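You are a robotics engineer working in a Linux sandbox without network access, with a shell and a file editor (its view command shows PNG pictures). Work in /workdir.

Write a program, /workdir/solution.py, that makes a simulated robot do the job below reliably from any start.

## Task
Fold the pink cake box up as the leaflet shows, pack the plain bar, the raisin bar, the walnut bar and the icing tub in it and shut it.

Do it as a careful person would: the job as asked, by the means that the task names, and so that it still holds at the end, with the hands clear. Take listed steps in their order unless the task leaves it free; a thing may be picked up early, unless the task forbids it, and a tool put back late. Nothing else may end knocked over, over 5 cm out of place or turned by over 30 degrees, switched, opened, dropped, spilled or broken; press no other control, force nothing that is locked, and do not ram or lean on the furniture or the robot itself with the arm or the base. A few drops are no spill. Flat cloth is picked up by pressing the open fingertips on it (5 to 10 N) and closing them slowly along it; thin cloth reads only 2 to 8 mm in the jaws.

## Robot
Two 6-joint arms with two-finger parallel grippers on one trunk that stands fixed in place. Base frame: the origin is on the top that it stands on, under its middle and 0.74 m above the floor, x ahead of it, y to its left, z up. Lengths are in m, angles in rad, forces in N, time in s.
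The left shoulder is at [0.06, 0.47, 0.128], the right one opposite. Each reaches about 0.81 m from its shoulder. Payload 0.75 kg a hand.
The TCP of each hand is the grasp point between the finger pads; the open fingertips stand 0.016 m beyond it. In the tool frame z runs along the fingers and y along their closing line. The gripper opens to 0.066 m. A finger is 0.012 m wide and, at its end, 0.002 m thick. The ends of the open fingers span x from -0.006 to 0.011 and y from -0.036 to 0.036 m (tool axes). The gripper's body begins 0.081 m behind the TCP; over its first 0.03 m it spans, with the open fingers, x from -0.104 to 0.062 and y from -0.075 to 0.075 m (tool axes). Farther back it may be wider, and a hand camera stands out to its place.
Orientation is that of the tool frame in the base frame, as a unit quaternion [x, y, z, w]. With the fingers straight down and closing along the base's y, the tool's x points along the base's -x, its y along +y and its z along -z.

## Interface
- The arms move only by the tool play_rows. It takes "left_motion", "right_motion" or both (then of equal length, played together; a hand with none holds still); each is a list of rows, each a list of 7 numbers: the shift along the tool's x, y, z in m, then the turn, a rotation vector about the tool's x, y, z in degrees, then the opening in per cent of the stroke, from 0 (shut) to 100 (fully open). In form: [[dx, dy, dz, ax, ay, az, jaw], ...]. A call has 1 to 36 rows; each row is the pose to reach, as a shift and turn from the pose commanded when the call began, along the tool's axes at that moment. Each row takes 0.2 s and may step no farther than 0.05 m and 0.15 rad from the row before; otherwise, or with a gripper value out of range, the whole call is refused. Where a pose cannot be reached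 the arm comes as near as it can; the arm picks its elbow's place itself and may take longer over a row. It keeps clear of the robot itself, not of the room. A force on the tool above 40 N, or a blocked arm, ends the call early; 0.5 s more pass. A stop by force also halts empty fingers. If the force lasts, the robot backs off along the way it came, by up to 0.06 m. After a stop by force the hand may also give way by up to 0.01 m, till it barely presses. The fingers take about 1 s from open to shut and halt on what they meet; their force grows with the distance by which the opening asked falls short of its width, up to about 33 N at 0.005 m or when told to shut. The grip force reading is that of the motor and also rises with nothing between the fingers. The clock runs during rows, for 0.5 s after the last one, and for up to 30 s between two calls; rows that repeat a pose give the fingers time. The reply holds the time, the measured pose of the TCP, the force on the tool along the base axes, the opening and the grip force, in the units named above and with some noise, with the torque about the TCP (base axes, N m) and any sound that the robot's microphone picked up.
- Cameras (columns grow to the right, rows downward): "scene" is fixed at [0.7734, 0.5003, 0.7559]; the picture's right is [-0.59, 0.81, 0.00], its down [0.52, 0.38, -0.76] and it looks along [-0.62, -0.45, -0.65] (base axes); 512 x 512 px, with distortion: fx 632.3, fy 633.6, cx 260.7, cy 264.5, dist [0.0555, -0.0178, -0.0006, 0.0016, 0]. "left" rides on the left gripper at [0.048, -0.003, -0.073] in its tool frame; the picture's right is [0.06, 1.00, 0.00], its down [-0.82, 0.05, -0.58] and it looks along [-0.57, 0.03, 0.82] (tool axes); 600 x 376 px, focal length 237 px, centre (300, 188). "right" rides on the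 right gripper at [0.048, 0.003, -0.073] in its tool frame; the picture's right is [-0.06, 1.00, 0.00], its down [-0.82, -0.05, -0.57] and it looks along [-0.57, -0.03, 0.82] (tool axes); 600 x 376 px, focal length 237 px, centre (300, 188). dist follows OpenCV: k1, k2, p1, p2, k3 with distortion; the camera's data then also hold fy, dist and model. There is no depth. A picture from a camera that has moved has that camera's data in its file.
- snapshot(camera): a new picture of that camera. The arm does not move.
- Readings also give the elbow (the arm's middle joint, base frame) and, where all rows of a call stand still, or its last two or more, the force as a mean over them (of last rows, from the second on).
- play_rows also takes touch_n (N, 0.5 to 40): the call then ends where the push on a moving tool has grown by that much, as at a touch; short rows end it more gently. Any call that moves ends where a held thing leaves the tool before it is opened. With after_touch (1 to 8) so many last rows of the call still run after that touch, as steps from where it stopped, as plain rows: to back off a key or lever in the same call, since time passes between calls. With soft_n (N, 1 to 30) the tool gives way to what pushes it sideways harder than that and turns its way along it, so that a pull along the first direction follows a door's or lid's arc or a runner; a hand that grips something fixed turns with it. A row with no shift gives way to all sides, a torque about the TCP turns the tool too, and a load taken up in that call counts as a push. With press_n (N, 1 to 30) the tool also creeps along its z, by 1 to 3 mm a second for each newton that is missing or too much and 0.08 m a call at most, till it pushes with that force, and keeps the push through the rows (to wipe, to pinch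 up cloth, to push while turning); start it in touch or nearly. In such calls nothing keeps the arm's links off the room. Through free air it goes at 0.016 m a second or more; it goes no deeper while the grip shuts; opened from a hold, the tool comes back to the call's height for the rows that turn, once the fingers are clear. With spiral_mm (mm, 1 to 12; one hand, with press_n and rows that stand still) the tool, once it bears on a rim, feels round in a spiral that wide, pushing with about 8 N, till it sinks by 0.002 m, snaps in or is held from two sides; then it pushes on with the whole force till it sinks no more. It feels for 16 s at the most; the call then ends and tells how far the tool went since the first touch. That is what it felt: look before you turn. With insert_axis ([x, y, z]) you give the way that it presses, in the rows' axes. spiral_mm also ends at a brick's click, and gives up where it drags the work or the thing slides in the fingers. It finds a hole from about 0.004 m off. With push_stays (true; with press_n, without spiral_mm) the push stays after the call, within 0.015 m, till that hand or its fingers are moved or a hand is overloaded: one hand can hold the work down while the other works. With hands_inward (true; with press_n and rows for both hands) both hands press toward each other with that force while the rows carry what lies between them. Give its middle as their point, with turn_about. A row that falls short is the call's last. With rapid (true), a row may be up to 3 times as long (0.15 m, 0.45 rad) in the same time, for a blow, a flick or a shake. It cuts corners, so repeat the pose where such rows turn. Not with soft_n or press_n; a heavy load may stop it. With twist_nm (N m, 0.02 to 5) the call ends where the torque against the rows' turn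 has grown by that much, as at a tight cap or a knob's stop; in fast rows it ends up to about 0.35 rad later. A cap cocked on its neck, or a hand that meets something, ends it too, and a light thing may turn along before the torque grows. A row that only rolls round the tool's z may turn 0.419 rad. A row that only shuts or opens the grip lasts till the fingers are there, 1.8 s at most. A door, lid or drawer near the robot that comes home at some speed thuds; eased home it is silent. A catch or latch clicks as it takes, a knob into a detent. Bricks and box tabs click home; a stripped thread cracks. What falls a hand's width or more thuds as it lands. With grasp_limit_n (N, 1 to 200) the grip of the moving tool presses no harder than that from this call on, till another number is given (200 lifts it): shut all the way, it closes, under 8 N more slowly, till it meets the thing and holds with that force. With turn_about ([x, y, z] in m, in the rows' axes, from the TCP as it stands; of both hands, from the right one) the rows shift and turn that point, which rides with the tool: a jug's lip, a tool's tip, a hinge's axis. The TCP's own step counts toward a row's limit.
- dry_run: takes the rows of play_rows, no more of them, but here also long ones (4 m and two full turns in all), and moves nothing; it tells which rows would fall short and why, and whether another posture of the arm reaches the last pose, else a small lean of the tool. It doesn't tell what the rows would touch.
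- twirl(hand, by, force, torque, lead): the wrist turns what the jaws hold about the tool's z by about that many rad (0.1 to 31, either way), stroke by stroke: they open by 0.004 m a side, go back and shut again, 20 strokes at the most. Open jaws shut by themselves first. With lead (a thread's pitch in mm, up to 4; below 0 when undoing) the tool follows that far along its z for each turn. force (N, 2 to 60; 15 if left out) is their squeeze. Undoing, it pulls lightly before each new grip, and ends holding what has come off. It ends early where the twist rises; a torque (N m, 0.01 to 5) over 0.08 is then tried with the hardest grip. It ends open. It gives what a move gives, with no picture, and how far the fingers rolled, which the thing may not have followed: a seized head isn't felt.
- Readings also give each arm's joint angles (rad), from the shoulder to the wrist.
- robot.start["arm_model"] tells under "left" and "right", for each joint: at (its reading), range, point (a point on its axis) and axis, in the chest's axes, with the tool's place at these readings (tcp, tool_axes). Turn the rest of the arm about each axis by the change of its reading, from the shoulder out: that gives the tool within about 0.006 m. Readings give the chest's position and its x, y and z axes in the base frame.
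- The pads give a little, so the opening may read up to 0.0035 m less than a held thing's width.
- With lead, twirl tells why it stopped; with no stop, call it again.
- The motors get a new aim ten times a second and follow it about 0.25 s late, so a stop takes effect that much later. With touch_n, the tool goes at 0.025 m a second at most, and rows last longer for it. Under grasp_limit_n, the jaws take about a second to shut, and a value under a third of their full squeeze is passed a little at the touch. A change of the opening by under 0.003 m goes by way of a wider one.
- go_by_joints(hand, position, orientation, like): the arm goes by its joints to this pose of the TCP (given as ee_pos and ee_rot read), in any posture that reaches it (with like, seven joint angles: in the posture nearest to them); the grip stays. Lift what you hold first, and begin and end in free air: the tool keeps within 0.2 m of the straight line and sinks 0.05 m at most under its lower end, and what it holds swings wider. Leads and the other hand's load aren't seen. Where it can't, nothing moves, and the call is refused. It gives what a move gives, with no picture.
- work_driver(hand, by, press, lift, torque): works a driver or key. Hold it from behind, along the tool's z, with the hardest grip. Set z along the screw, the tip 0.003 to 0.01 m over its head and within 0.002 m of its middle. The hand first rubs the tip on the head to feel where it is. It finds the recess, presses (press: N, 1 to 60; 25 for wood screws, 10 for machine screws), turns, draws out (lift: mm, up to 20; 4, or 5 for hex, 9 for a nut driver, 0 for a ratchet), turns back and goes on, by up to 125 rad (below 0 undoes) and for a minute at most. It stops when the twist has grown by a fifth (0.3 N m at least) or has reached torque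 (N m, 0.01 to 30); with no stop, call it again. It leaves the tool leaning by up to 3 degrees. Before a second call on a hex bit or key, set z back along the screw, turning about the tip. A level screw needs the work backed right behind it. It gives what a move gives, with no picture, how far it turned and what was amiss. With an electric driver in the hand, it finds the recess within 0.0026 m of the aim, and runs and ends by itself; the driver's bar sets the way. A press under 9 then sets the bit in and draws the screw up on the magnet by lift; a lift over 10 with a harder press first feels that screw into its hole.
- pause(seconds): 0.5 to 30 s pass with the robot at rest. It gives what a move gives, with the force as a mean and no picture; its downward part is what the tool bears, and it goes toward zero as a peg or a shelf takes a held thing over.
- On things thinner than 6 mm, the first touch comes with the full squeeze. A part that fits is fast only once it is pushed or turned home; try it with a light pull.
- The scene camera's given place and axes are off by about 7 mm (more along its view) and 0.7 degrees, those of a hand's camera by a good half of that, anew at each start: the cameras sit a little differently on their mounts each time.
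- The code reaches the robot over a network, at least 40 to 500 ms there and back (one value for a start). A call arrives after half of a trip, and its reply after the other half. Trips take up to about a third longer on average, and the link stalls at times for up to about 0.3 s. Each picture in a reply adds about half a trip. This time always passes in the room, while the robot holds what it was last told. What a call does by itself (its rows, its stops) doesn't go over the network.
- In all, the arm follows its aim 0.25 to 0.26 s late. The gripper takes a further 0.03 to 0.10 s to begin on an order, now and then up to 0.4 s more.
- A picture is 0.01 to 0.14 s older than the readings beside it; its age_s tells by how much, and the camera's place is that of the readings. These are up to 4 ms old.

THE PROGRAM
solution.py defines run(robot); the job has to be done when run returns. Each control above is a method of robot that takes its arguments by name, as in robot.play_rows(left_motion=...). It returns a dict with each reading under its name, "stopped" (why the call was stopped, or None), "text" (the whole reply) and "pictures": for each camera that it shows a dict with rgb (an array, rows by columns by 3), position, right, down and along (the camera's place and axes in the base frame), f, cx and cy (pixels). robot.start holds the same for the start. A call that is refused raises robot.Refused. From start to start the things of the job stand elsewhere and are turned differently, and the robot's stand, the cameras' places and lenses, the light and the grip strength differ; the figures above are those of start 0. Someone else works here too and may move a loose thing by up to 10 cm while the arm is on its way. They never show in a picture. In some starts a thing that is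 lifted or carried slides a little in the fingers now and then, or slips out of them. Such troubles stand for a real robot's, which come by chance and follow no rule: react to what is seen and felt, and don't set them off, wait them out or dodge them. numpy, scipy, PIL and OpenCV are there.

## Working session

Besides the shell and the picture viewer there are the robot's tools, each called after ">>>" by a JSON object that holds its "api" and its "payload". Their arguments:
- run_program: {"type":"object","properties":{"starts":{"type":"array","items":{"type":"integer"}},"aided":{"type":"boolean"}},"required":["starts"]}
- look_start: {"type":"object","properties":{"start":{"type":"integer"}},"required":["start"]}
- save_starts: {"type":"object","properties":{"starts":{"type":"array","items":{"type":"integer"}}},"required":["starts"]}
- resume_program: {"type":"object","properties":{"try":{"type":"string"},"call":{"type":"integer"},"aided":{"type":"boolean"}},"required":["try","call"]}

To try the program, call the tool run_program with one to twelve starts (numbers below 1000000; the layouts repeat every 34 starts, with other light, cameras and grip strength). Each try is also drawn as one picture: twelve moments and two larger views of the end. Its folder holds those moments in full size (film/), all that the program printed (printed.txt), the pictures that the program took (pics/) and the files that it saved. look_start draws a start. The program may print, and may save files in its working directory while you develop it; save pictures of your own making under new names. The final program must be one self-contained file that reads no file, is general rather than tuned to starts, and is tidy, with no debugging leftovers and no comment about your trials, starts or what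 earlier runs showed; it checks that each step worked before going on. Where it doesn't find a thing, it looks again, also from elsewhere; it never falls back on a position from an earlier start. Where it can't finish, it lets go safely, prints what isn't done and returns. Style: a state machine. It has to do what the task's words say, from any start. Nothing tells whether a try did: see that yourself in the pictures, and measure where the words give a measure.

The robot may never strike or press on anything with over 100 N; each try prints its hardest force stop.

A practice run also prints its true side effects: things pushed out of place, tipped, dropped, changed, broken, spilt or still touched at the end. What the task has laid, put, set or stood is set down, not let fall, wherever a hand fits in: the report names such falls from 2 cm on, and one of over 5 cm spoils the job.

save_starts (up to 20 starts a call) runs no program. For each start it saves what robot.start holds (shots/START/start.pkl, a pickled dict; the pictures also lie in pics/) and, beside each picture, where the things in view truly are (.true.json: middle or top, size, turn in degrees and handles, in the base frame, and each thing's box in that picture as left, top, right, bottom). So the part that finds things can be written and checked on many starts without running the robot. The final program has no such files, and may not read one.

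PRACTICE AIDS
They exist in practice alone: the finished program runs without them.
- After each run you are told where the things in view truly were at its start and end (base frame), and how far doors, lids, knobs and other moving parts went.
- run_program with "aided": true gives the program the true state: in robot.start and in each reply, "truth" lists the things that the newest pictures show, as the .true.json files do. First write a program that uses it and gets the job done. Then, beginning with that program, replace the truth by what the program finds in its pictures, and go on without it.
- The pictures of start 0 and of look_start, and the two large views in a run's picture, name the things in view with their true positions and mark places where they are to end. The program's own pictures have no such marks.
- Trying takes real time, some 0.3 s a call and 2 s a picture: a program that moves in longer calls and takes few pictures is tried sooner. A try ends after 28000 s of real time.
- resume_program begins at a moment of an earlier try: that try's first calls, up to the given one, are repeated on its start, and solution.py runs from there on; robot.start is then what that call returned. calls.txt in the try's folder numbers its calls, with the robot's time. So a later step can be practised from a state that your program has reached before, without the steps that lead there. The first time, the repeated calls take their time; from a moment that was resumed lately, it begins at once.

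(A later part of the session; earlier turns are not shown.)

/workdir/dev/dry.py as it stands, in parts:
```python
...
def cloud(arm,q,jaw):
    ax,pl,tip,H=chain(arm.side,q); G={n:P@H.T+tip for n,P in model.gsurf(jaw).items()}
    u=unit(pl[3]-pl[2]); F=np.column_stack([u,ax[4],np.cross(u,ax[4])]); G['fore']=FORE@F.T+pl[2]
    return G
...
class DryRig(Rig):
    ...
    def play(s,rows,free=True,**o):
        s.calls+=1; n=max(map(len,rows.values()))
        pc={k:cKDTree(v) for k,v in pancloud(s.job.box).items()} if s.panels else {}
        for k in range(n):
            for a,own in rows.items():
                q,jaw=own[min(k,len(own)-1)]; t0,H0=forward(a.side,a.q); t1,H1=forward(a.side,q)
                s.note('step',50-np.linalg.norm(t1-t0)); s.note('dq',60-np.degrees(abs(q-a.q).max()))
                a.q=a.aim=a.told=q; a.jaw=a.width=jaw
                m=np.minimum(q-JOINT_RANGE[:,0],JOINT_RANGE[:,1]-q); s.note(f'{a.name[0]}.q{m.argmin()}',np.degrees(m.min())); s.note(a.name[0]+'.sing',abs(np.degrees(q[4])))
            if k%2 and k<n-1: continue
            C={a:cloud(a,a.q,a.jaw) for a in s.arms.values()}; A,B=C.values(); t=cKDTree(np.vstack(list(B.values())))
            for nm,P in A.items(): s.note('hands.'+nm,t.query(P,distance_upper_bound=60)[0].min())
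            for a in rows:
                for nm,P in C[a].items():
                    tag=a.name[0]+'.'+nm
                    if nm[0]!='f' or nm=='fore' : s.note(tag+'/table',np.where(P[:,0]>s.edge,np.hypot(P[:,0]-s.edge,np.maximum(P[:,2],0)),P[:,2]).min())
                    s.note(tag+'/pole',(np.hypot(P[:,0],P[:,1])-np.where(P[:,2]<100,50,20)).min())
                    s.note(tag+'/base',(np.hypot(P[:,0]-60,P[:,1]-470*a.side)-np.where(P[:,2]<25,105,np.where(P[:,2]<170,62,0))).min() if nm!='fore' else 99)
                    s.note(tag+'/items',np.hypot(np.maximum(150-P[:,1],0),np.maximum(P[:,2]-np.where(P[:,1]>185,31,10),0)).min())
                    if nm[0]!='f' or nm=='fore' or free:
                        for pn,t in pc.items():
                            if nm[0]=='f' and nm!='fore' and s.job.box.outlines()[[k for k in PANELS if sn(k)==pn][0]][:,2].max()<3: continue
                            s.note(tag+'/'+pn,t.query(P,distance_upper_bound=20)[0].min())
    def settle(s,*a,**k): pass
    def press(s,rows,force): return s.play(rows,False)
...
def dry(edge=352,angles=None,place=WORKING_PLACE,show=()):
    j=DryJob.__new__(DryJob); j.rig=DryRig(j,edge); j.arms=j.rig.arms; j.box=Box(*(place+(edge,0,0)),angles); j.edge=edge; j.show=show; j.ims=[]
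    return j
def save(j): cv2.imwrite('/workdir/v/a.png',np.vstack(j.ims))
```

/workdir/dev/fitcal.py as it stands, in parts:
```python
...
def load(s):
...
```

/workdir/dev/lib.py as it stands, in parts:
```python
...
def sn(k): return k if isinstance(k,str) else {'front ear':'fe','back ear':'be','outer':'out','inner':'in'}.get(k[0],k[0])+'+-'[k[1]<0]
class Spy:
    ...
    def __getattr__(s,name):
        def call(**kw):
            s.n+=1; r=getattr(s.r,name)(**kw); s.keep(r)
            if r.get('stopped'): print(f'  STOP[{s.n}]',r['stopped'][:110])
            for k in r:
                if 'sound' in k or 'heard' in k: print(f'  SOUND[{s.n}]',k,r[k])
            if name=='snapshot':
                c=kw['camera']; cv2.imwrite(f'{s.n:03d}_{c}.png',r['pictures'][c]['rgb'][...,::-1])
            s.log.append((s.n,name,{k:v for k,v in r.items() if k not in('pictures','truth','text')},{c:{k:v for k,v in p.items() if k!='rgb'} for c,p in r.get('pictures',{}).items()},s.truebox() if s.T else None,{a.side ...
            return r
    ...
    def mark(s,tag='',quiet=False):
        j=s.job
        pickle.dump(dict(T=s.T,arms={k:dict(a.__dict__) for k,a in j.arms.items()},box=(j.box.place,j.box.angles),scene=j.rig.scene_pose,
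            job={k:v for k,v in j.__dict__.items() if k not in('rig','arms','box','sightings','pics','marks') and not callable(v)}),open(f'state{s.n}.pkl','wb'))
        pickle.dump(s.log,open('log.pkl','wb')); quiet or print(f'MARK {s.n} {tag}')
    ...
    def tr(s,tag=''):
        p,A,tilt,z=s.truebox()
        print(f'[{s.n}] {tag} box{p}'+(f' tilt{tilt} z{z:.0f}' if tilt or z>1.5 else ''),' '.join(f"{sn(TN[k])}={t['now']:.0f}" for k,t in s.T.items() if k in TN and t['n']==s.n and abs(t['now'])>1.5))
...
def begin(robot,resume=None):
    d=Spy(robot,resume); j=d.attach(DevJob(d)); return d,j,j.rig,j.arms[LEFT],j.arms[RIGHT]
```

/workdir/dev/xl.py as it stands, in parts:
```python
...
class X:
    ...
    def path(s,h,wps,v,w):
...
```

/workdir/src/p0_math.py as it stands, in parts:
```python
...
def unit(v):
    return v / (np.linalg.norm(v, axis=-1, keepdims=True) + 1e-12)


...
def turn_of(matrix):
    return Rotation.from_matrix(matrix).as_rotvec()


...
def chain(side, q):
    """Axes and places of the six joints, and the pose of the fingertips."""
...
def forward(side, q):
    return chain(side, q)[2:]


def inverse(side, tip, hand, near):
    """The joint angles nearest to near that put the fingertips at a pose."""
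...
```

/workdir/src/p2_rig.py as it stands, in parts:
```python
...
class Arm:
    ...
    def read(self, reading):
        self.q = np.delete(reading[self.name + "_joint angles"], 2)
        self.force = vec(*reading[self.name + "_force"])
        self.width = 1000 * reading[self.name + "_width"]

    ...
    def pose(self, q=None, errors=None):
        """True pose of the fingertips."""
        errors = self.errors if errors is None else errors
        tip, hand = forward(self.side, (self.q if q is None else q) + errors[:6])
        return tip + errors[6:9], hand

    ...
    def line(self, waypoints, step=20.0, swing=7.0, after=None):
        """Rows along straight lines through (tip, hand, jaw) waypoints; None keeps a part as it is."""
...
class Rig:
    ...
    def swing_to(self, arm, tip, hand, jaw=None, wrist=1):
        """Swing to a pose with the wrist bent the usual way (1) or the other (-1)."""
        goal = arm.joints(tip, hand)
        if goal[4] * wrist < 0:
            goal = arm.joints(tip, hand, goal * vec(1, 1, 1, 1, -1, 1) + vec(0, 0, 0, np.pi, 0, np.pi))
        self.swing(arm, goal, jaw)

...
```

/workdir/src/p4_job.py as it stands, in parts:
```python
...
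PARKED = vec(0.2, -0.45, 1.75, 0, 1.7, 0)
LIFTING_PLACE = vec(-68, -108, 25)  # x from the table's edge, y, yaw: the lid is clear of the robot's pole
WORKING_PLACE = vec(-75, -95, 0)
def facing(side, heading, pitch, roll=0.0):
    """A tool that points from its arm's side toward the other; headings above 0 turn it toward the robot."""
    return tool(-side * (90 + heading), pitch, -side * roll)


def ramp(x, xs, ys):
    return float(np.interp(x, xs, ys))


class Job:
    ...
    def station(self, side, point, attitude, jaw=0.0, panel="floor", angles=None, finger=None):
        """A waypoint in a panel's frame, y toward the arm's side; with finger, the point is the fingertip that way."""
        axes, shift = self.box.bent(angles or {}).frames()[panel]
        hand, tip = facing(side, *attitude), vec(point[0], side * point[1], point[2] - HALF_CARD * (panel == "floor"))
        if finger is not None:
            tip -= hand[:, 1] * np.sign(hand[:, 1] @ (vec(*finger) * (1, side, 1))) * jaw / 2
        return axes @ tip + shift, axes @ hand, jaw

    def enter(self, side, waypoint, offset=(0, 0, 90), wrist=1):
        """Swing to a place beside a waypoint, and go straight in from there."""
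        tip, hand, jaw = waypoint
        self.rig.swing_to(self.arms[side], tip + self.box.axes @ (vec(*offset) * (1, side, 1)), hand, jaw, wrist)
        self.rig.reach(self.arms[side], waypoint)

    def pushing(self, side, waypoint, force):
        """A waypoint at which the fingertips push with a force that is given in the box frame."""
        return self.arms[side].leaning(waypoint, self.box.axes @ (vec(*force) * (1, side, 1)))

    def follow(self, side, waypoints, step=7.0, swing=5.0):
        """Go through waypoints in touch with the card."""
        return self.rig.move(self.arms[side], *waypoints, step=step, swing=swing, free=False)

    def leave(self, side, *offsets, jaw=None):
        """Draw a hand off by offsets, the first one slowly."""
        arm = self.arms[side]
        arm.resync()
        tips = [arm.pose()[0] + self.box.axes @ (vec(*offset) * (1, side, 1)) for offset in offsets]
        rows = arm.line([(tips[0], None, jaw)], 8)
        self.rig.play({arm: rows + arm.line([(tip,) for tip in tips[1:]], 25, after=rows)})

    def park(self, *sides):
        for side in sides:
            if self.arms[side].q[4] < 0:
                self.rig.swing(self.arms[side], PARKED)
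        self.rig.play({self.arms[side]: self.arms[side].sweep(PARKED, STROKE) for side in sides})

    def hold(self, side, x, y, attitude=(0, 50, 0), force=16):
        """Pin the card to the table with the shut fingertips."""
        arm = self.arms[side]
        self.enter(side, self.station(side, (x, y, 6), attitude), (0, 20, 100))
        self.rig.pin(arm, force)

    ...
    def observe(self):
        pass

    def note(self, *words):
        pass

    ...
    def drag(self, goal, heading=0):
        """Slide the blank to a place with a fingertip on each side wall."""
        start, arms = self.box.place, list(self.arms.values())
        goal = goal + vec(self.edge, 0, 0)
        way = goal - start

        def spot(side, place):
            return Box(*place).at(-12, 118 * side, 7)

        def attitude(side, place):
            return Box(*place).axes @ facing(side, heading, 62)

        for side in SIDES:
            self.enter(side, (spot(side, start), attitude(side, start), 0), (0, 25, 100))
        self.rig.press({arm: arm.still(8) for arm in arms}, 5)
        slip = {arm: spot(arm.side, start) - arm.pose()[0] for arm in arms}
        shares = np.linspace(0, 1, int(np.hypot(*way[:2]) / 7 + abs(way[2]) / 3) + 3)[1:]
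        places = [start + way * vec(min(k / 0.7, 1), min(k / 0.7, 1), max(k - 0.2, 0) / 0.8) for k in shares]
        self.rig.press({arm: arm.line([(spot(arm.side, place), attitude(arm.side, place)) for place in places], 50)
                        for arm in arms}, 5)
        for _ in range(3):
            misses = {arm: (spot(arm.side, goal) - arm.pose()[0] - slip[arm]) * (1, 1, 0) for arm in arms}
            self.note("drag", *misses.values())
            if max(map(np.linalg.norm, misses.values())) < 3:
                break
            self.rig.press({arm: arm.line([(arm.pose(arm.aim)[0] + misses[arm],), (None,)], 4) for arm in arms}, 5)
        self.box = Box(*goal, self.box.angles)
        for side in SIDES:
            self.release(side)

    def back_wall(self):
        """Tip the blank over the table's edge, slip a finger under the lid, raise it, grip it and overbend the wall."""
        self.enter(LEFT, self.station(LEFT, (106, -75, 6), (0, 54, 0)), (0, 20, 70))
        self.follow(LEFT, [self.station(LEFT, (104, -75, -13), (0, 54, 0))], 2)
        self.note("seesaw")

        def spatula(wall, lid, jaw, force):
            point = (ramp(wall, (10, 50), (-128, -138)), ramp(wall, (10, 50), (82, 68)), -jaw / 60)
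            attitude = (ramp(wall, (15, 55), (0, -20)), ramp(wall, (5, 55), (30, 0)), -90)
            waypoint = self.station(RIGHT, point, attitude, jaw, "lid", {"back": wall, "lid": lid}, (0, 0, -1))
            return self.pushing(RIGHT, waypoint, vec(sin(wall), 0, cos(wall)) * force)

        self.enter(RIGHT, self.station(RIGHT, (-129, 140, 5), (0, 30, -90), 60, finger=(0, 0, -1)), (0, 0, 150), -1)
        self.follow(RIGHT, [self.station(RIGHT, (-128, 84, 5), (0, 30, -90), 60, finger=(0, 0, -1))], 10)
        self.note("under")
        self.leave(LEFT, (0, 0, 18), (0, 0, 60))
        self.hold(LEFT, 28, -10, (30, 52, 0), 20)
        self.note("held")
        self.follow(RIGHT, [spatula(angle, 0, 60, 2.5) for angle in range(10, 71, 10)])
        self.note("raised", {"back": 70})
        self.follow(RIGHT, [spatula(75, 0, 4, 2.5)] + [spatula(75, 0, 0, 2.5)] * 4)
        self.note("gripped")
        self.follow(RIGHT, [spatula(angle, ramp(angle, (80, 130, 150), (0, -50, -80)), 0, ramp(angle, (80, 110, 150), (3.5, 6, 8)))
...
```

View /workdir/runs/024_start12/065_scene.png

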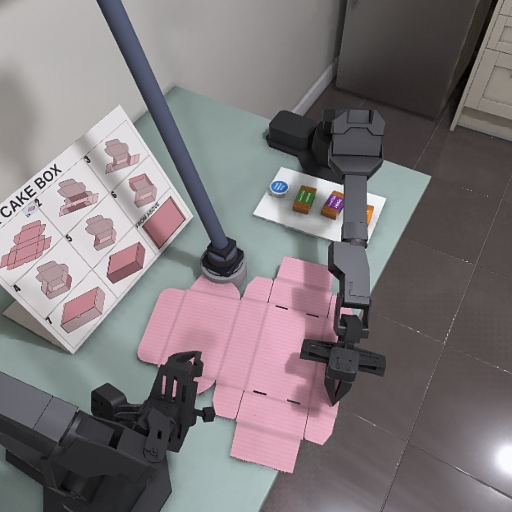

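```bash
cd /workdir; python3 - <<'E'
import pickle,numpy as np
import sys; sys.path.insert(0,'dev')
from lib import *
L=pickle.load(open('runs/024_start12/log.pkl','rb'))
for n,name,r,pics,tb,err in L:
    if 40<n<51 and 'right_joint angles' in r:
        out=[]
        for s,nm in((RIGHT,'right'),(LEFT,'left')):
            a=Arm(s,r); a.errors=err[s]; out+=[a.pose()[0],a.force]
        print(n,name,*out,[k for k in r if 'press' in k or 'short' in k or 'reach' in k], tb[0])
L=pickle.load(open('runs/023_start12/log.pkl','rb'))
for n,name,r,pics,tb,err in L:
    if n in(81,86,107): print(n,{sn(k):round(v) for k,v in tb[1].items()})
E
grep -n "lid turns\|lid " runs/023_start12/printed.txt | head -3
```

```text
41 play_rows [ 145.3 -242.1    6.6] [ 1.  -0.2 -0.6] [293.2 423.3 289. ] [ 0.7 -0.4  0.3] [] [ 170. -124.   -5.]
42 play_rows [ 145.1 -242.4    6.3] [ 1.3 -0.1  1. ] [170.   18.3 105.1] [0.1 0.3 0.7] [] [ 170. -124.   -5.]
43 play_rows [ 145.1 -242.4    6.3] [-0.5  1.  -0.3] [167.   -6.5   7.1] [-0.6 -0.1  2.1] [] [ 170. -124.   -5.]
44 play_rows [ 145.8 -240.5    6.6] [ 0.5 -3.   7. ] [168.1 -10.2   5.6] [0.1 0.4 5.8] [] [ 170. -123.   -5.]
45 play_rows [ 271.4 -218.3    5.2] [-4.5 -1.7  4.9] [182.5  -9.2   4.8] [1.5 2.4 4.3] [] [ 221. -114.   14.]
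46 play_rows [ 273.1 -217.6    5.2] [-4.7  0.   7.1] [178.1 -10.    4.9] [ 2.7 -1.   5.1] [] [ 221. -114.   16.]
47 play_rows [ 283.1 -237.6  114.7] [ 1.3  0.2 -1.2] [177.2 -10.2   4.9] [ 2.9 -1.5  6.6] [] [ 220. -115.   16.]
48 play_rows [ 283.5 -237.5  116. ] [ 0.7  0.3 -2.3] [159.6   8.5 108. ] [ 0.5 -0.8 -1.7] [] [ 214. -113.   16.]
49 play_rows [ 297.1 -421.6  293.4] [ 1.1  0.9 -0.7] [294.  421.5 292.7] [ 0.4  0.  -2. ] [] [ 214. -113.   16.]
81 {'fe-': 1, 'in-': 0, 'top-': 1, 'out-': 0, 'front': 1, 'be-': 0, 'back': 51, 'out+': 0, 'fe+': 0, 'be+': 4, 'top+': 0, 'lid': -32, 'in+': 0, 'wing-': 0, 'wing+': 12, 'tuck': 0}
86 {'fe-': 0, 'in-': 0, 'top-': 0, 'out-': 0, 'front': 1, 'be-': 0, 'back': 41, 'out+': 0, 'fe+': 0, 'be+': 4, 'top+': 0, 'lid': -37, 'in+': 0, 'wing-': 0, 'wing+': 6, 'tuck': 0}
107 {'fe-': -1, 'in-': 0, 'top-': 0, 'out-': 0, 'front': 81, 'be-': 0, 'back': 42, 'out+': 0, 'fe+': -1, 'be+': 4, 'top+': 0, 'lid': -38, 'in+': 0, 'wing-': 0, 'wing+': 6, 'tuck': 0}
```

```bash
cd /workdir; cat > solution.py <<'E'
import sys; sys.path.insert(0,'/workdir/dev')
from lib import *
def run(robot):
    d,j,rig,L,R=begin(robot,('024_start12',50))
    rng=np.random.default_rng(0); out=[]
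    tip0,H0=forward(RIGHT,R.told); o=tip0-H0[:,2]*16
    n=0
    while n<260:
        tip=vec(rng.uniform(60,260),rng.uniform(-330,-170),rng.uniform(0,90)); H=facing(RIGHT,rng.uniform(-45,45),rng.uniform(10,75),rng.uniform(-100,100))
        try: q=inverse(RIGHT,tip,H,R.q)
        except Failed: continue
        if q[2]<2.35 or q[2]>3.05: continue
        n+=1
        row=[*map(float,H0.T@(tip-H[:,2]*16-o)/1000),*map(float,np.degrees(turn_of(H0.T@H))),100.]
        try: r=robot.dry_run(right_motion=[row])
        except Exception as e: print(e); continue
        out.append((tip,H,r['text']))
    pickle.dump(out,open('dry.pkl','wb'))
E
```

```text
(no output)
```

>>> {"api": "resume_program", "payload": {"try": "024_start12", "call": 50}}

```text
start 12: the program ran to its end; ended at 120 s after 260 calls; force stops 0; side effects: none; picture: runs/026_start12/film.png
truly, at the start (base frame, m): pink cake box middle [0.168, -0.125, 0.001], turned 85.0 degrees; plain bar middle [0.207, 0.283, 0.02], turned 98.0 degrees; pink cake box inside top [0.164, -0.125, 0.002], turned 85.0 degrees; raisin bar middle [0.134, 0.288, 0.02], turned 90.0 degrees; walnut bar middle [0.064, 0.27, 0.02], turned 99.0 degrees; icing tub middle [-0.006, 0.268, 0.021], turned 95.0 degrees; pink cake box left front ear middle [0.245, -0.253, 0.001], turned to -0.0 degrees (shut 90.0, open 0.0); pink cake box left inner wall middle [0.151, -0.31, 0.001], turned to 0.0 degrees (shut 90.0, open 0.0); pink cake box left wall top middle [0.154, -0.28, 0.001], turned to 0.0 degrees (shut 90.0, open 0.0); small cutting board middle [0.102, 0.278, 0.005], turned 95.0 degrees; pink cake box left outer wall middle [0.157, -0.249, 0.001], turned to 0.0 degrees (shut 90.0, open 0.0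); pink cake box front wall middle [0.257, -0.133, 0.001], turned to 0.0 degrees (shut 90.0, open 0.0); pink cake box left back ear middle [0.07, -0.237, 0.001], turned to 0.0 degrees (shut 90.0, open 0.0)
truly, at the end (base frame, m): pink cake box middle [0.211, -0.114, 0.001], turned 104.0 degrees; plain bar middle [0.207, 0.283, 0.02], turned 98.0 degrees; pink cake box inside top [0.207, -0.115, 0.002], turned 104.0 degrees; raisin bar middle [0.134, 0.288, 0.02], turned 90.0 degrees; walnut bar middle [0.064, 0.27, 0.02], turned 99.0 degrees; icing tub middle [-0.006, 0.268, 0.021], turned 95.0 degrees; pink cake box left inner wall middle [0.255, -0.294, 0.001], turned to -0.0 degrees (shut 90.0, open 0.0); pink cake box left wall top middle [0.248, -0.265, 0.001], turned to 0.7 degrees (shut 90.0, open 0.0); pink cake box left outer wall middle [0.241, -0.235, 0.001], turned to -0.0 degrees (shut 90.0, open 0.0); pink cake box left front ear middle [0.325, -0.21, 0.001], turned to 0.0 degrees (shut 90.0, open 0.0); pink cake box left back ear middle [0.154, -0.252, 0.001], turned to 0.0 degrees (shut 90.0, open 0.0); small cutting board middle [0.102, 0.278, 0.005], turned 95.0 degrees; pink cake box left lid wing middle [0.062, -0.263, 0.001], turned to 0.0 degrees (shut 90.0, open 0.0)
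truly, parts that move: pink cake box left front ear turns from 90 (shut) to 0 (open) degrees: -0 at the start, -0 to -0 on the way, 0 at the end; pink cake box left inner wall turns from 90 (shut) to 0 (open) degrees: 0 at the start, 0 to 0 on the way, -0 at the end; pink cake box left wall top turns from 90 (shut) to 0 (open) degrees: 0 at the start, 0 to 0.7 on the way, 0.7 at the end; pink cake box left outer wall turns from 90 (shut) to 0 (open) degrees: 0 at the start, -0.1 to 0 on the way, -0 at the end; pink cake box front wall turns from 90 (shut) to 0 (open) degrees: 0 at the start, 0 to 0 on the way, 0 at the end; pink cake box left back ear turns from 90 (shut) to 0 (open) degrees: 0 at the start, 0 to 0 on the way, 0 at the end; pink cake box back wall turns from 90 (shut) to 0 (open) degrees: -0 at the start, -0 to -0 on the way, 0 at the end; pink cake box left lid wing turns from 90 (shut) to 0 (open) degrees: 0 at the start, 0 to 0 on the way, 0 at the end
```

```bash
cd /workdir/dev; cat > t_self.py <<'E'
from dry import *
out=pickle.load(open('/workdir/runs/026_start12/dry.pkl','rb'))
import collections,re
print(collections.Counter(re.sub(r'[-\d.]+','#',t)[:130] for _,_,t in out).most_common(8))
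rows=[]
for tip,H,t in out:
    q=inverse(RIGHT,tip,H,PARKED); a=Arm.__new__(Arm); a.side=RIGHT
    C=cloud(a,q,66); ax,pl,_,_=chain(RIGHT,q); P=np.vstack([v for k,v in C.items() if k!='fore'])
    sh=pl[0]; u=rz(q[0])@ry(q[1])@vec(0,0,1); s=np.clip((P-sh)@u,0,300); dup=np.linalg.norm(P-sh-s[:,None]*u,axis=1).min()
    db=np.hypot(np.hypot(P[:,0]-60,P[:,1]+470),np.maximum(P[:,2]-128,0)).min()
    lim=(q<JOINT_RANGE[:,0]).any() or (q>JOINT_RANGE[:,1]).any()
    rows.append((db,dup,q[2],"body" in t,lim,'short' in t, 'no clear' in t))
A=np.array(rows,float)
for lo in range(0,170,10):
    k=(A[:,0]>=lo)&(A[:,0]<lo+10); print(lo,k.sum(),'body',A[k,3].sum(),'noclear',A[k,6].sum(),'lim',A[k,4].sum())
k=(A[:,3]>0)&(A[:,0]>80); np.set_printoptions(precision=2); print(A[k])
E
python3 t_self.py
```

```text
[('every row is in reach', 164), ("right hand would fall short: row # (row #: the arm would meet the robot's body; short by # m and # rad; no clear posture reaches t", 51), ('right hand would fall short: row # (row #: joint # at its end (# is at the shoulder); short by # m and # rad; another posture of t', 26), ("right hand would fall short: row # (row #: the arm would meet the robot's body; short by # m and # rad; another posture of the arm", 8), ("right hand would fall short: row # (row #: the arm can't take that pose from this posture; short by # m and # rad; another posture", 4), ('right hand would fall short: row # (row #: joint # at its end (# is at the shoulder); short by # m and # rad; no clear posture rea', 4), ("right hand would fall short: row # (row #: the arm can't take that pose from this posture; short by # m and # rad; no clear postur", 3)]
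0 1 body 1.0 noclear 1.0 lim 1.0
10 2 body 2.0 noclear 2.0 lim 0.0
20 3 body 3.0 noclear 3.0 lim 0.0
30 9 body 9.0 noclear 9.0 lim 1.0
40 8 body 8.0 noclear 7.0 lim 0.0
50 13 body 7.0 noclear 7.0 lim 0.0
60 18 body 12.0 noclear 10.0 lim 0.0
70 13 body 4.0 noclear 6.0 lim 0.0
80 16 body 4.0 noclear 5.0 lim 0.0
90 18 body 5.0 noclear 5.0 lim 0.0
100 16 body 2.0 noclear 2.0 lim 3.0
110 21 body 2.0 noclear 1.0 lim 1.0
120 18 body 0.0 noclear 0.0 lim 2.0
130 16 body 0.0 noclear 0.0 lim 1.0
140 17 body 0.0 noclear 0.0 lim 0.0
150 25 body 0.0 noclear 0.0 lim 0.0
160 9 body 0.0 noclear 0.0 lim 0.0
[[ 98.11 107.34   2.86   1.     0.     1.     1.  ]
 [ 92.07  92.02   2.89   1.     0.     1.     0.  ]
 [114.27 114.7    2.7    1.     0.     1.     0.  ]
 [ 90.21  87.57   2.92   1.     0.     1.     1.  ]
 [ 89.43  93.82   2.85   1.     0.     1.     1.  ]
 [ 89.51  88.6    2.92   1.     0.     1.     1.  ]
 [ 87.89  87.57   2.91   1.     0.     1.     1.  ]
 [ 90.54  89.45   2.94   1.     0.     1.     1.  ]
 [113.38 109.14   2.62   1.     1.     1.     1.  ]
 [ 84.35  84.35   2.91   1.     0.     1.     0.  ]
 [ 99.75  97.95   2.76   1.     0.     1.     1.  ]
 [107.14 107.36   2.67   1.     1.     1.     1.  ]
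 [109.96 115.23   2.69   1.     0.     1.     1.  ]]
```

```bash
cd /workdir; python3 - <<'E'
s=open('dev/dry.py').read()
old=s[s.index("                    s.note(tag+'/base'"):s.index("                    s.note(tag+'/items'")]
new='''                    if nm!='fore':
                        sh=vec(60,470*a.side,128); u=rz(-a.side*a.q[0])@ry(a.q[1])@UP; t_=np.clip((P-sh)@u,0,300)
                        s.note(a.name[0]+'.SELF',min(np.linalg.norm(P-sh-t_[:,None]*u,axis=1).min(),np.hypot(np.hypot(P[:,0]-60,P[:,1]-sh[1]),np.maximum(P[:,2]-128,0)).min())-110)
'''
s=s.replace(old,new)
s=s.replace("    def settle(s,*a,**k): pass","    def settle(s,*a,**k): pass")
open('dev/dry.py','w').write(s)

s=open('dev/lib.py').read()
s=s.replace("            for k in r:\n","            for k in r:\n                if 'out of reach' in k: print(f'  SHORT[{s.n}]',k[:5],str(r[k])[:120])\n",1)
open('dev/lib.py','w').write(s)

s=open('src/p4_job.py').read()
old=s[s.index("    def leave("):s.index("    def park(")]
new='''    def leave(self, side, *offsets, jaw=None):
        """Let a hand's sideways push go, then draw it off by offsets, the first one slowly."""
        arm = self.arms[side]
        (tip, hand), aim = arm.pose(), arm.pose(arm.aim)[0]
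        start = vec(tip[0], tip[1], aim[2])
        tips = [start + self.box.axes @ (vec(*offset) * (1, side, 1)) for offset in offsets]
        rows = arm.line([(start, hand), (tips[0], None, jaw)], 8)
        self.rig.play({arm: rows + arm.line([(tip,) for tip in tips[1:]], 25, after=rows)})

'''
s=s.replace(old,new)
s=s.replace("for arm in arms}, 5)","for arm in arms}, 8)").replace("np.hypot(*way[:2]) / 7 + abs(way[2]) / 3","np.hypot(*way[:2]) / 5 + abs(way[2]) / 2")
s=s.replace("LIFTING_PLACE = vec(-68, -108, 25)","LIFTING_PLACE = vec(-52, -100, 25)")
old=s[s.index("        self.enter(LEFT, self.station(LEFT, (106"):s.index('        self.note("under")')]
new='''        self.enter(LEFT, self.station(LEFT, (52, -88, 8), (10, 54, 0)), (0, 20, 70))
        self.follow(LEFT, [self.station(LEFT, (52, -88, -10), (10, 54, 0))], 2)
        self.note("seesaw")

        def spatula(wall, lid, jaw, force):
            point = (ramp(wall, (10, 50), (-126, -138)), ramp(wall, (10, 50), (80, 68)), -jaw / 60)
            attitude = (ramp(wall, (15, 65), (12, -20)), ramp(wall, (5, 55), (30, 0)), ramp(wall, (5, 50), (-50, -90)))
            waypoint = self.station(RIGHT, point, attitude, jaw, "lid", {"back": wall, "lid": lid}, (0, 0, -1))
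            return self.pushing(RIGHT, waypoint, vec(sin(wall), 0, cos(wall)) * force)

        self.enter(RIGHT, self.station(RIGHT, (-129, 135, 7), (12, 30, -50), 60, finger=(0, 0, -1)), (0, 0, 120))
        self.follow(RIGHT, [self.station(RIGHT, (-126, 82, 7), (12, 30, -50), 60, finger=(0, 0, -1))], 10)
'''
s=s.replace(old,new)
open('src/p4_job.py','w').write(s)
E
cat > dev/t_dry.py <<'E'
from dry import *
for edge in(303,):
    j=dry(edge,place=LIFTING_PLACE,show=('under','raised','over',)); j.qs=True
    j.back_wall()
    if edge==303: save(j)
E
cd dev; time python3 t_dry.py
```

```text
seesaw l[11, 36, -17] 
under r[67, 68, 157] l[11, 36, -17] r.rail/table=10@6 r.q5=-3@4
held r[67, 68, 157] l[38, 33, -61] 
raised r[84, 72, -171] l[38, 33, -61] dq=-294@10 r.q5=-3@10 r.rail/table=5@10
gripped r[83, 72, -169] l[38, 33, -61] r.q5=4@11
over r[85, 71, -175] l[38, 33, -61] r.q5=0@12 r.cam/in-=11@12
paused r[85, 71, -175] l[38, 33, -61] 
opened r[96, 74, 148] l[38, 33, -61] dq=-297@13 r.q5=-4@13
done  dq=-294@14 r.SELF=-14@14 r.f+/wing-=11@14 r.q5=-3@14
real	0m22.835s
user	0m21.863s
sys	0m0.430s
```

```bash
cd /workdir; sed -i 's/(0, 0, 120))$/(0, 0, 120), -1)/; s/ramp(wall, (5, 55), (30, 0)), ramp(wall, (5, 50), (-50, -90))/ramp(wall, (15, 60), (30, 0)), ramp(wall, (5, 55), (-50, -90))/' src/p4_job.py; cd dev; python3 t_dry.py
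cd ..; cat > solution.py <<'E'
import sys; sys.path.insert(0,'/workdir/dev')
from lib import *
def run(robot):
    d,j,rig,L,R=begin(robot,('023_start12',36))
    for k in range(3):
        j.drag(LIFTING_PLACE); j.observe(); d.tr()
        if (abs(j.box.place-LIFTING_PLACE-(j.edge,0,0))<(6,10,3)).all(): break
    j.park(*SIDES); d.mark('dragged')
    j.pics=j.marks=True
    j.back_wall(); j.observe(); d.tr(); d.mark('back')
E
```

```text
seesaw l[11, 36, -17] 
under r[-113, -68, -23] l[11, 36, -17] r.sing=2@4 r.rail/table=10@6
held r[-113, -68, -23] l[38, 33, -61] 
raised r[-96, -72, 9] l[38, 33, -61] r.rail/table=11@10
gripped r[-97, -72, 11] l[38, 33, -61] 
over r[-95, -71, 5] l[38, 33, -61] r.cam/in-=11@12
paused r[-95, -71, 5] l[38, 33, -61] 
opened r[-84, -74, -32] l[38, 33, -61] 
done  r.sing=2@16 r.SELF=-14@14 r.f+/wing-=11@14
```

>>> {"api": "resume_program", "payload": {"try": "023_start12", "call": 36, "aided": true}}

```text
start 12: the program ran to its end; ended at 201 s after 68 calls; force stops 1, the hardest at 40 N; side effects: cake box right dust is still touched; picture: runs/027_start12/film.png
truly, at the start (base frame, m): pink cake box middle [0.168, -0.125, 0.001], turned 85.0 degrees; plain bar middle [0.207, 0.283, 0.02], turned 98.0 degrees; pink cake box inside top [0.164, -0.125, 0.002], turned 85.0 degrees; raisin bar middle [0.134, 0.288, 0.02], turned 90.0 degrees; walnut bar middle [0.064, 0.27, 0.02], turned 99.0 degrees; icing tub middle [-0.006, 0.268, 0.021], turned 95.0 degrees; pink cake box left front ear middle [0.245, -0.253, 0.001], turned to -0.0 degrees (shut 90.0, open 0.0); pink cake box left inner wall middle [0.151, -0.31, 0.001], turned to 0.0 degrees (shut 90.0, open 0.0); pink cake box left wall top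 middle [0.154, -0.28, 0.001], turned to 0.0 degrees (shut 90.0, open 0.0); small cutting board middle [0.102, 0.278, 0.005], turned 95.0 degrees; pink cake box left outer wall middle [0.157, -0.249, 0.001], turned to 0.0 degrees (shut 90.0, open 0.0); pink cake box front wall middle [0.257, -0.133, 0.001], turned to 0.0 degrees (shut 90.0, open 0.0); pink cake box left back ear middle [0.07, -0.237, 0.001], turned to 0.0 degrees (shut 90.0, open 0.0)
truly, at the end (base frame, m): pink cake box middle [0.275, -0.083, 0.005], turned 96.0 degrees; plain bar middle [0.207, 0.283, 0.02], turned 98.0 degrees; pink cake box inside top [0.271, -0.084, 0.007], turned 96.0 degrees; raisin bar middle [0.134, 0.288, 0.02], turned 90.0 degrees; walnut bar middle [0.064, 0.27, 0.02], turned 99.0 degrees; icing tub middle [-0.006, 0.268, 0.021], turned 95.0 degrees; pink cake box left inner wall middle [0.295, -0.268, 0.003], turned to -0.0 degrees (shut 90.0, open 0.0); pink cake box left wall top middle [0.291, -0.238, 0.003], turned to 0.6 degrees (shut 90.0, open 0.0); pink cake box left back ear middle [0.201, -0.212, 0.017], turned to -0.1 degrees (shut 90.0, open 0.0); pink cake box left outer wall middle [0.288, -0.207, 0.003], turned to 0.0 degrees (shut 90.0, open 0.0); small cutting board middle [0.102, 0.278, 0.005], turned 95.0 degrees; pink cake box left lid wing middle [0.11, -0.211, 0.035], turned to -1.1 degrees (shut 90.0, open 0.0); pink cake box left front ear middle [0.374, -0.193, -0.009], turned to 0.0 degrees (shut 90.0, open 0.0); pink cake box right inner wall middle [0.255, 0.101, 0.008], turned to -0.0 degrees (shut 90.0, open 0.0); pink cake box back wall middle [0.187, -0.093, 0.019], turned to 1.9 degrees (shut 90.0, open 0.0)
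truly, parts that move: pink cake box left front ear turns from 90 (shut) to 0 (open) degrees: -0 at the start, -0 to -0 on the way, 0 at the end; pink cake box left inner wall turns from 90 (shut) to 0 (open) degrees: 0 at the start, 0 to 0 on the way, -0 at the end; pink cake box left wall top turns from 90 (shut) to 0 (open) degrees: 0 at the start, 0 to 0.7 on the way, 0.6 at the end; pink cake box left outer wall turns from 90 (shut) to 0 (open) degrees: 0 at the start, -0.1 to 0.1 on the way, 0 at the end; pink cake box front wall turns from 90 (shut) to 0 (open) degrees: 0 at the start, 0 to 0.1 on the way, 0.1 at the end; pink cake box left back ear turns from 90 (shut) to 0 (open) degrees: 0 at the start, -11.4 to 0.1 on the way, -0.1 at the end; pink cake box back wall turns from 90 (shut) to 0 (open) degrees: -0 at the start, -15.3 to 11.5 on the way, 1.9 at the end; pink cake box left lid wing turns from 90 (shut) to 0 (open) degrees: 0 at the start, -1.2 to 0.3 on the way, -1.1 at the end
  STOP[38] stopped in row 6 (right hand): the force on the tool passed its limit at 40 N (the readings are from after the
drag [ 0.3 -2.8  0. ] [-12.3  -2.6   0. ]
drag [ 0.9 -2.6  0. ] [-5.   0.5  0. ]
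drag [ 0.9 -2.6  0. ] [ 3.3 -0.7  0. ]
[49]  box[ 240. -116.   18.] 
drag [ 3.6  3.1 -0. ] [-3.5  2.9  0. ]
drag [-0.4 -1.5 -0. ] [-1.2 -0.3 -0. ]
[63]  box[ 249. -102.   24.] 
MARK 64 dragged
[71] seesaw box[ 257. -102.   20.] tilt33 z31 
[71]     l tip[ 53.2 -87.4 -11.3] F[ 0.5 -1.   2.1] w0
[79] under box[278. -85.   5.] tilt23 z12 back=-11
[79]     r tip[-109.   -69.    24.9] F[-3.4 -6.7  4.7] w60
[79]     l tip[ 63.1 -89.6 -10.5] F[ 2.1 -0.7  4.5] w0
[87] held box[274. -85.   6.] back=11 lid=7
[87]     r tip[-109.   -65.7   25. ] F[-2.7 -0.7  2.6] w60
[87]     l tip[27.6 -9.   6.4] F[ 0.7  4.4 20.7] w0
[89] raised box[274. -85.   6.] back=11
[89]     r tip[-56.  -69.4  84.8] F[-0.9  0.3 -2.2] w60
[89]     l tip[27.4 -9.   6.3] F[ 0.7  1.6 20.2] w0
[91] gripped box[274. -85.   6.] back=11
[91]     r tip[-77.5 -69.1  75.4] F[ 2.2 -0.1 -1.8] w0
[91]     l tip[27.7 -9.3  6.4] F[ 0.9  1.2 19.3] w0
[93] over box[274. -85.   6.] back=11
[93]     r tip[-18.1 -71.1  40.9] F[ 0.7 -0.2  1.5] w0
[93]     l tip[27.8 -9.1  5.9] F[ 0.7  2.  20.2] w0
[95] paused box[274. -85.   6.] back=11
[95]     r tip[-18.2 -70.6  39.8] F[ 0.3 -0.3  1.8] w0
[95]     l tip[28.  -9.2  6.7] F[ 0.5  0.7 20.5] w0
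[97] opened box[274. -85.   6.] back=11 lid=8
[97]     r tip[-85.  -67.   70.3] F[ 1.3  0.4 -0.3] w40
[97]     l tip[27.8 -9.3  6.9] F[ 1.   0.1 18.8] w0
[103] done box[275. -83.   6.] tilt8 z5 back=2
[104]  box[275. -83.   6.] tilt8 z5 back=2
MARK 104 back
```

```bash
cd /workdir; python3 - <<'E'
s=open('src/p4_job.py').read()
old=s[s.index("        self.enter(LEFT, self.station(LEFT, (52"):s.index('        self.note("seesaw")')]
new='''        self.enter(LEFT, self.station(LEFT, (102, -72, 10), (10, 54, 0)), (0, 20, 70))
        self.follow(LEFT, [self.station(LEFT, (99, -72, -19), (10, 54, 0))], 2.5)
'''
s=s.replace(old,new)
old=s[s.index("    def enter("):s.index("    def pushing(")]
new='''    def enter(self, side, waypoint, offset=(0, 0, 90), wrist=1):
        """Swing to a place beside a waypoint, and go straight in from there, slowly at the end."""
        arm, (tip, hand, jaw) = self.arms[side], waypoint
        offset = self.box.axes @ (vec(*offset) * (1, side, 1))
        self.rig.swing_to(arm, tip + offset, hand, jaw, wrist)
        rows = arm.line([(tip + 14 * unit(offset), hand)])
        self.rig.play({arm: rows + arm.line([waypoint], 5, after=rows)})
        self.rig.settle(arm, tip, hand)

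'''
s=s.replace(old,new)
s=s.replace("at(-12, 118 * side, 7)","at(-12, 118 * side, 8)").replace("(x, y, 6), attitude)","(x, y, 8), attitude)")
open('src/p4_job.py','w').write(s)
E
cat > solution.py <<'E'
import sys; sys.path.insert(0,'/workdir/dev')
from lib import *
def run(robot):
    d,j,rig,L,R=begin(robot,('027_start12',64)); j.observe(); d.tr()
    j.pics=j.marks=True
    j.back_wall(); j.observe(); d.tr(); d.mark('back')
E
```

```text
(no output)
```

>>> {"api": "resume_program", "payload": {"try": "027_start12", "call": 64, "aided": true}}

```text
start 12: the program ran to its end; ended at 200 s after 39 calls; force stops 0; side effects: none; picture: runs/028_start12/film.png
truly, at the start (base frame, m): pink cake box middle [0.168, -0.125, 0.001], turned 85.0 degrees; plain bar middle [0.207, 0.283, 0.02], turned 98.0 degrees; pink cake box inside top [0.164, -0.125, 0.002], turned 85.0 degrees; raisin bar middle [0.134, 0.288, 0.02], turned 90.0 degrees; walnut bar middle [0.064, 0.27, 0.02], turned 99.0 degrees; icing tub middle [-0.006, 0.268, 0.021], turned 95.0 degrees; pink cake box left front ear middle [0.245, -0.253, 0.001], turned to -0.0 degrees (shut 90.0, open 0.0); pink cake box left inner wall middle [0.151, -0.31, 0.001], turned to 0.0 degrees (shut 90.0, open 0.0); pink cake box left wall top middle [0.154, -0.28, 0.001], turned to 0.0 degrees (shut 90.0, open 0.0); small cutting board middle [0.102, 0.278, 0.005], turned 95.0 degrees; pink cake box left outer wall middle [0.157, -0.249, 0.001], turned to 0.0 degrees (shut 90.0, open 0.0); pink cake box front wall middle [0.257, -0.133, 0.001], turned to 0.0 degrees (shut 90.0, open 0.0); pink cake box left back ear middle [0.07, -0.237, 0.001], turned to 0.0 degrees (shut 90.0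, open 0.0)
truly, at the end (base frame, m): pink cake box middle [0.257, -0.09, 0.001], turned 115.0 degrees; plain bar middle [0.207, 0.283, 0.02], turned 98.0 degrees; pink cake box inside top [0.253, -0.091, 0.002], turned 115.0 degrees; raisin bar middle [0.134, 0.288, 0.02], turned 90.0 degrees; walnut bar middle [0.064, 0.27, 0.02], turned 99.0 degrees; icing tub middle [-0.006, 0.268, 0.021], turned 95.0 degrees; pink cake box left lid wing middle [0.188, -0.241, 0.092], turned to 4.5 degrees (shut 90.0, open 0.0); pink cake box left back ear middle [0.241, -0.229, 0.026], turned to -10.6 degrees (shut 90.0, open 0.0); pink cake box left inner wall middle [0.334, -0.258, 0.001], turned to -0.0 degrees (shut 90.0, open 0.0); pink cake box left wall top middle [0.321, -0.231, 0.001], turned to 0.7 degrees (shut 90.0, open 0.0); pink cake box tuck flap middle [0.079, -0.171, 0.138], turned to -0.0 degrees (shut 90.0, open 0.0); pink cake box left outer wall middle [0.308, -0.203, 0.001], turned to 0.0 degrees (shut 90.0, open 0.0); small cutting board middle [0.102, 0.278, 0.005], turned 95.0 degrees; pink cake box lid middle [0.144, -0.141, 0.09], turned to -42.1 degrees (shut 90.0, open 0.0); pink cake box left front ear middle [0.387, -0.162, 0.002], turned to 0.0 degrees (shut 90.0, open 0.0); pink cake box back wall middle [0.195, -0.118, 0.029], turned to 76.1 degrees (shut 90.0, open 0.0)
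truly, parts that move: pink cake box left front ear turns from 90 (shut) to 0 (open) degrees: -0 at the start, -0 to -0 on the way, 0 at the end; pink cake box left inner wall turns from 90 (shut) to 0 (open) degrees: 0 at the start, 0 to 0 on the way, -0 at the end; pink cake box left wall top turns from 90 (shut) to 0 (open) degrees: 0 at the start, 0 to 0.8 on the way, 0.7 at the end; pink cake box left outer wall turns from 90 (shut) to 0 (open) degrees: 0 at the start, -1.3 to 0.2 on the way, 0 at the end; pink cake box front wall turns from 90 (shut) to 0 (open) degrees: 0 at the start, -1.1 to 1.9 on the way, 1.2 at the end; pink cake box left back ear turns from 90 (shut) to 0 (open) degrees: 0 at the start, -24.1 to 12 on the way, -10.6 at the end; pink cake box back wall turns from 90 (shut) to 0 (open) degrees: -0 at the start, -1.3 to 151.3 on the way, 76.1 at the end; pink cake box left lid wing turns from 90 (shut) to 0 (open) degrees: 0 at the start, 0 to 16.6 on the way, 4.5 at the end
[65]  box[255. -98.  26.] 
[70] seesaw box[258. -98.  25.] tilt20 z17 
[70]     l tip[ 98.4 -71.7 -18.9] F[ 0.5 -1.9  2.3] w0
[78] under box[259. -98.  24.] tilt23 z20 
[78]     r tip[-110.2  -66.9   28. ] F[ 1.5 -1.1 -2. ] w60
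[78]     l tip[ 98.2 -70.5 -22.3] F[0.7 1.3 1.5] w0
[86] held box[257. -96.  24.] be-=12 back=18 wing-=17
[86]     r tip[-108.8  -67.2   27.9] F[ 0.7 -1.3 -3.2] w60
[86]     l tip[ 27.5 -10.4   6.2] F[-0.6  1.6 19.1] w0
[88] raised box[257. -96.  24.] back=72 lid=4 wing-=8
[88]     r tip[-57.1 -69.2  85.2] F[-2.2 -0.7 -4.1] w60
[88]     l tip[ 27.6 -10.4   5.9] F[ 0.2  1.  19.4] w0
[90] gripped box[257. -97.  24.] back=77 lid=-2 wing-=4
[90]     r tip[-78.8 -68.7  77.7] F[ 0.7  1.8 -0.8] w1
[90]     l tip[ 27.4 -10.3   5.6] F[-0.8  2.2 21.1] w0
[92] over box[258. -97.  24.] be-=-24 back=151 lid=-78 wing-=4
[92]     r tip[-17.7 -70.3  48.9] F[-5.6 -3.7 15.6] w1
[92]     l tip[ 27.8 -10.6   6.4] F[-1.4  0.1 19.6] w0
[94] paused box[258. -97.  24.] be-=-24 back=151 lid=-79 wing-=4
[94]     r tip[-17.2 -70.3  48.9] F[-3.2 -1.8 14.8] w1
[94]     l tip[ 27.6 -10.9   6.7] F[-1.   1.7 20.8] w0
[96] opened box[258. -97.  24.] be-=-11 back=78 lid=-41 wing-=4
[96]     r tip[-83.6 -67.9  73.8] F[ 0.1 -0.8 -1.1] w40
[96]     l tip[ 27.6 -10.9   6.7] F[-0.9  1.2 19.7] w0
[102] done box[257. -90.  25.] be-=-11 back=76 lid=-42 wing-=4
[103]  box[257. -90.  25.] be-=-11 back=76 lid=-42 wing-=4
MARK 103 back
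```

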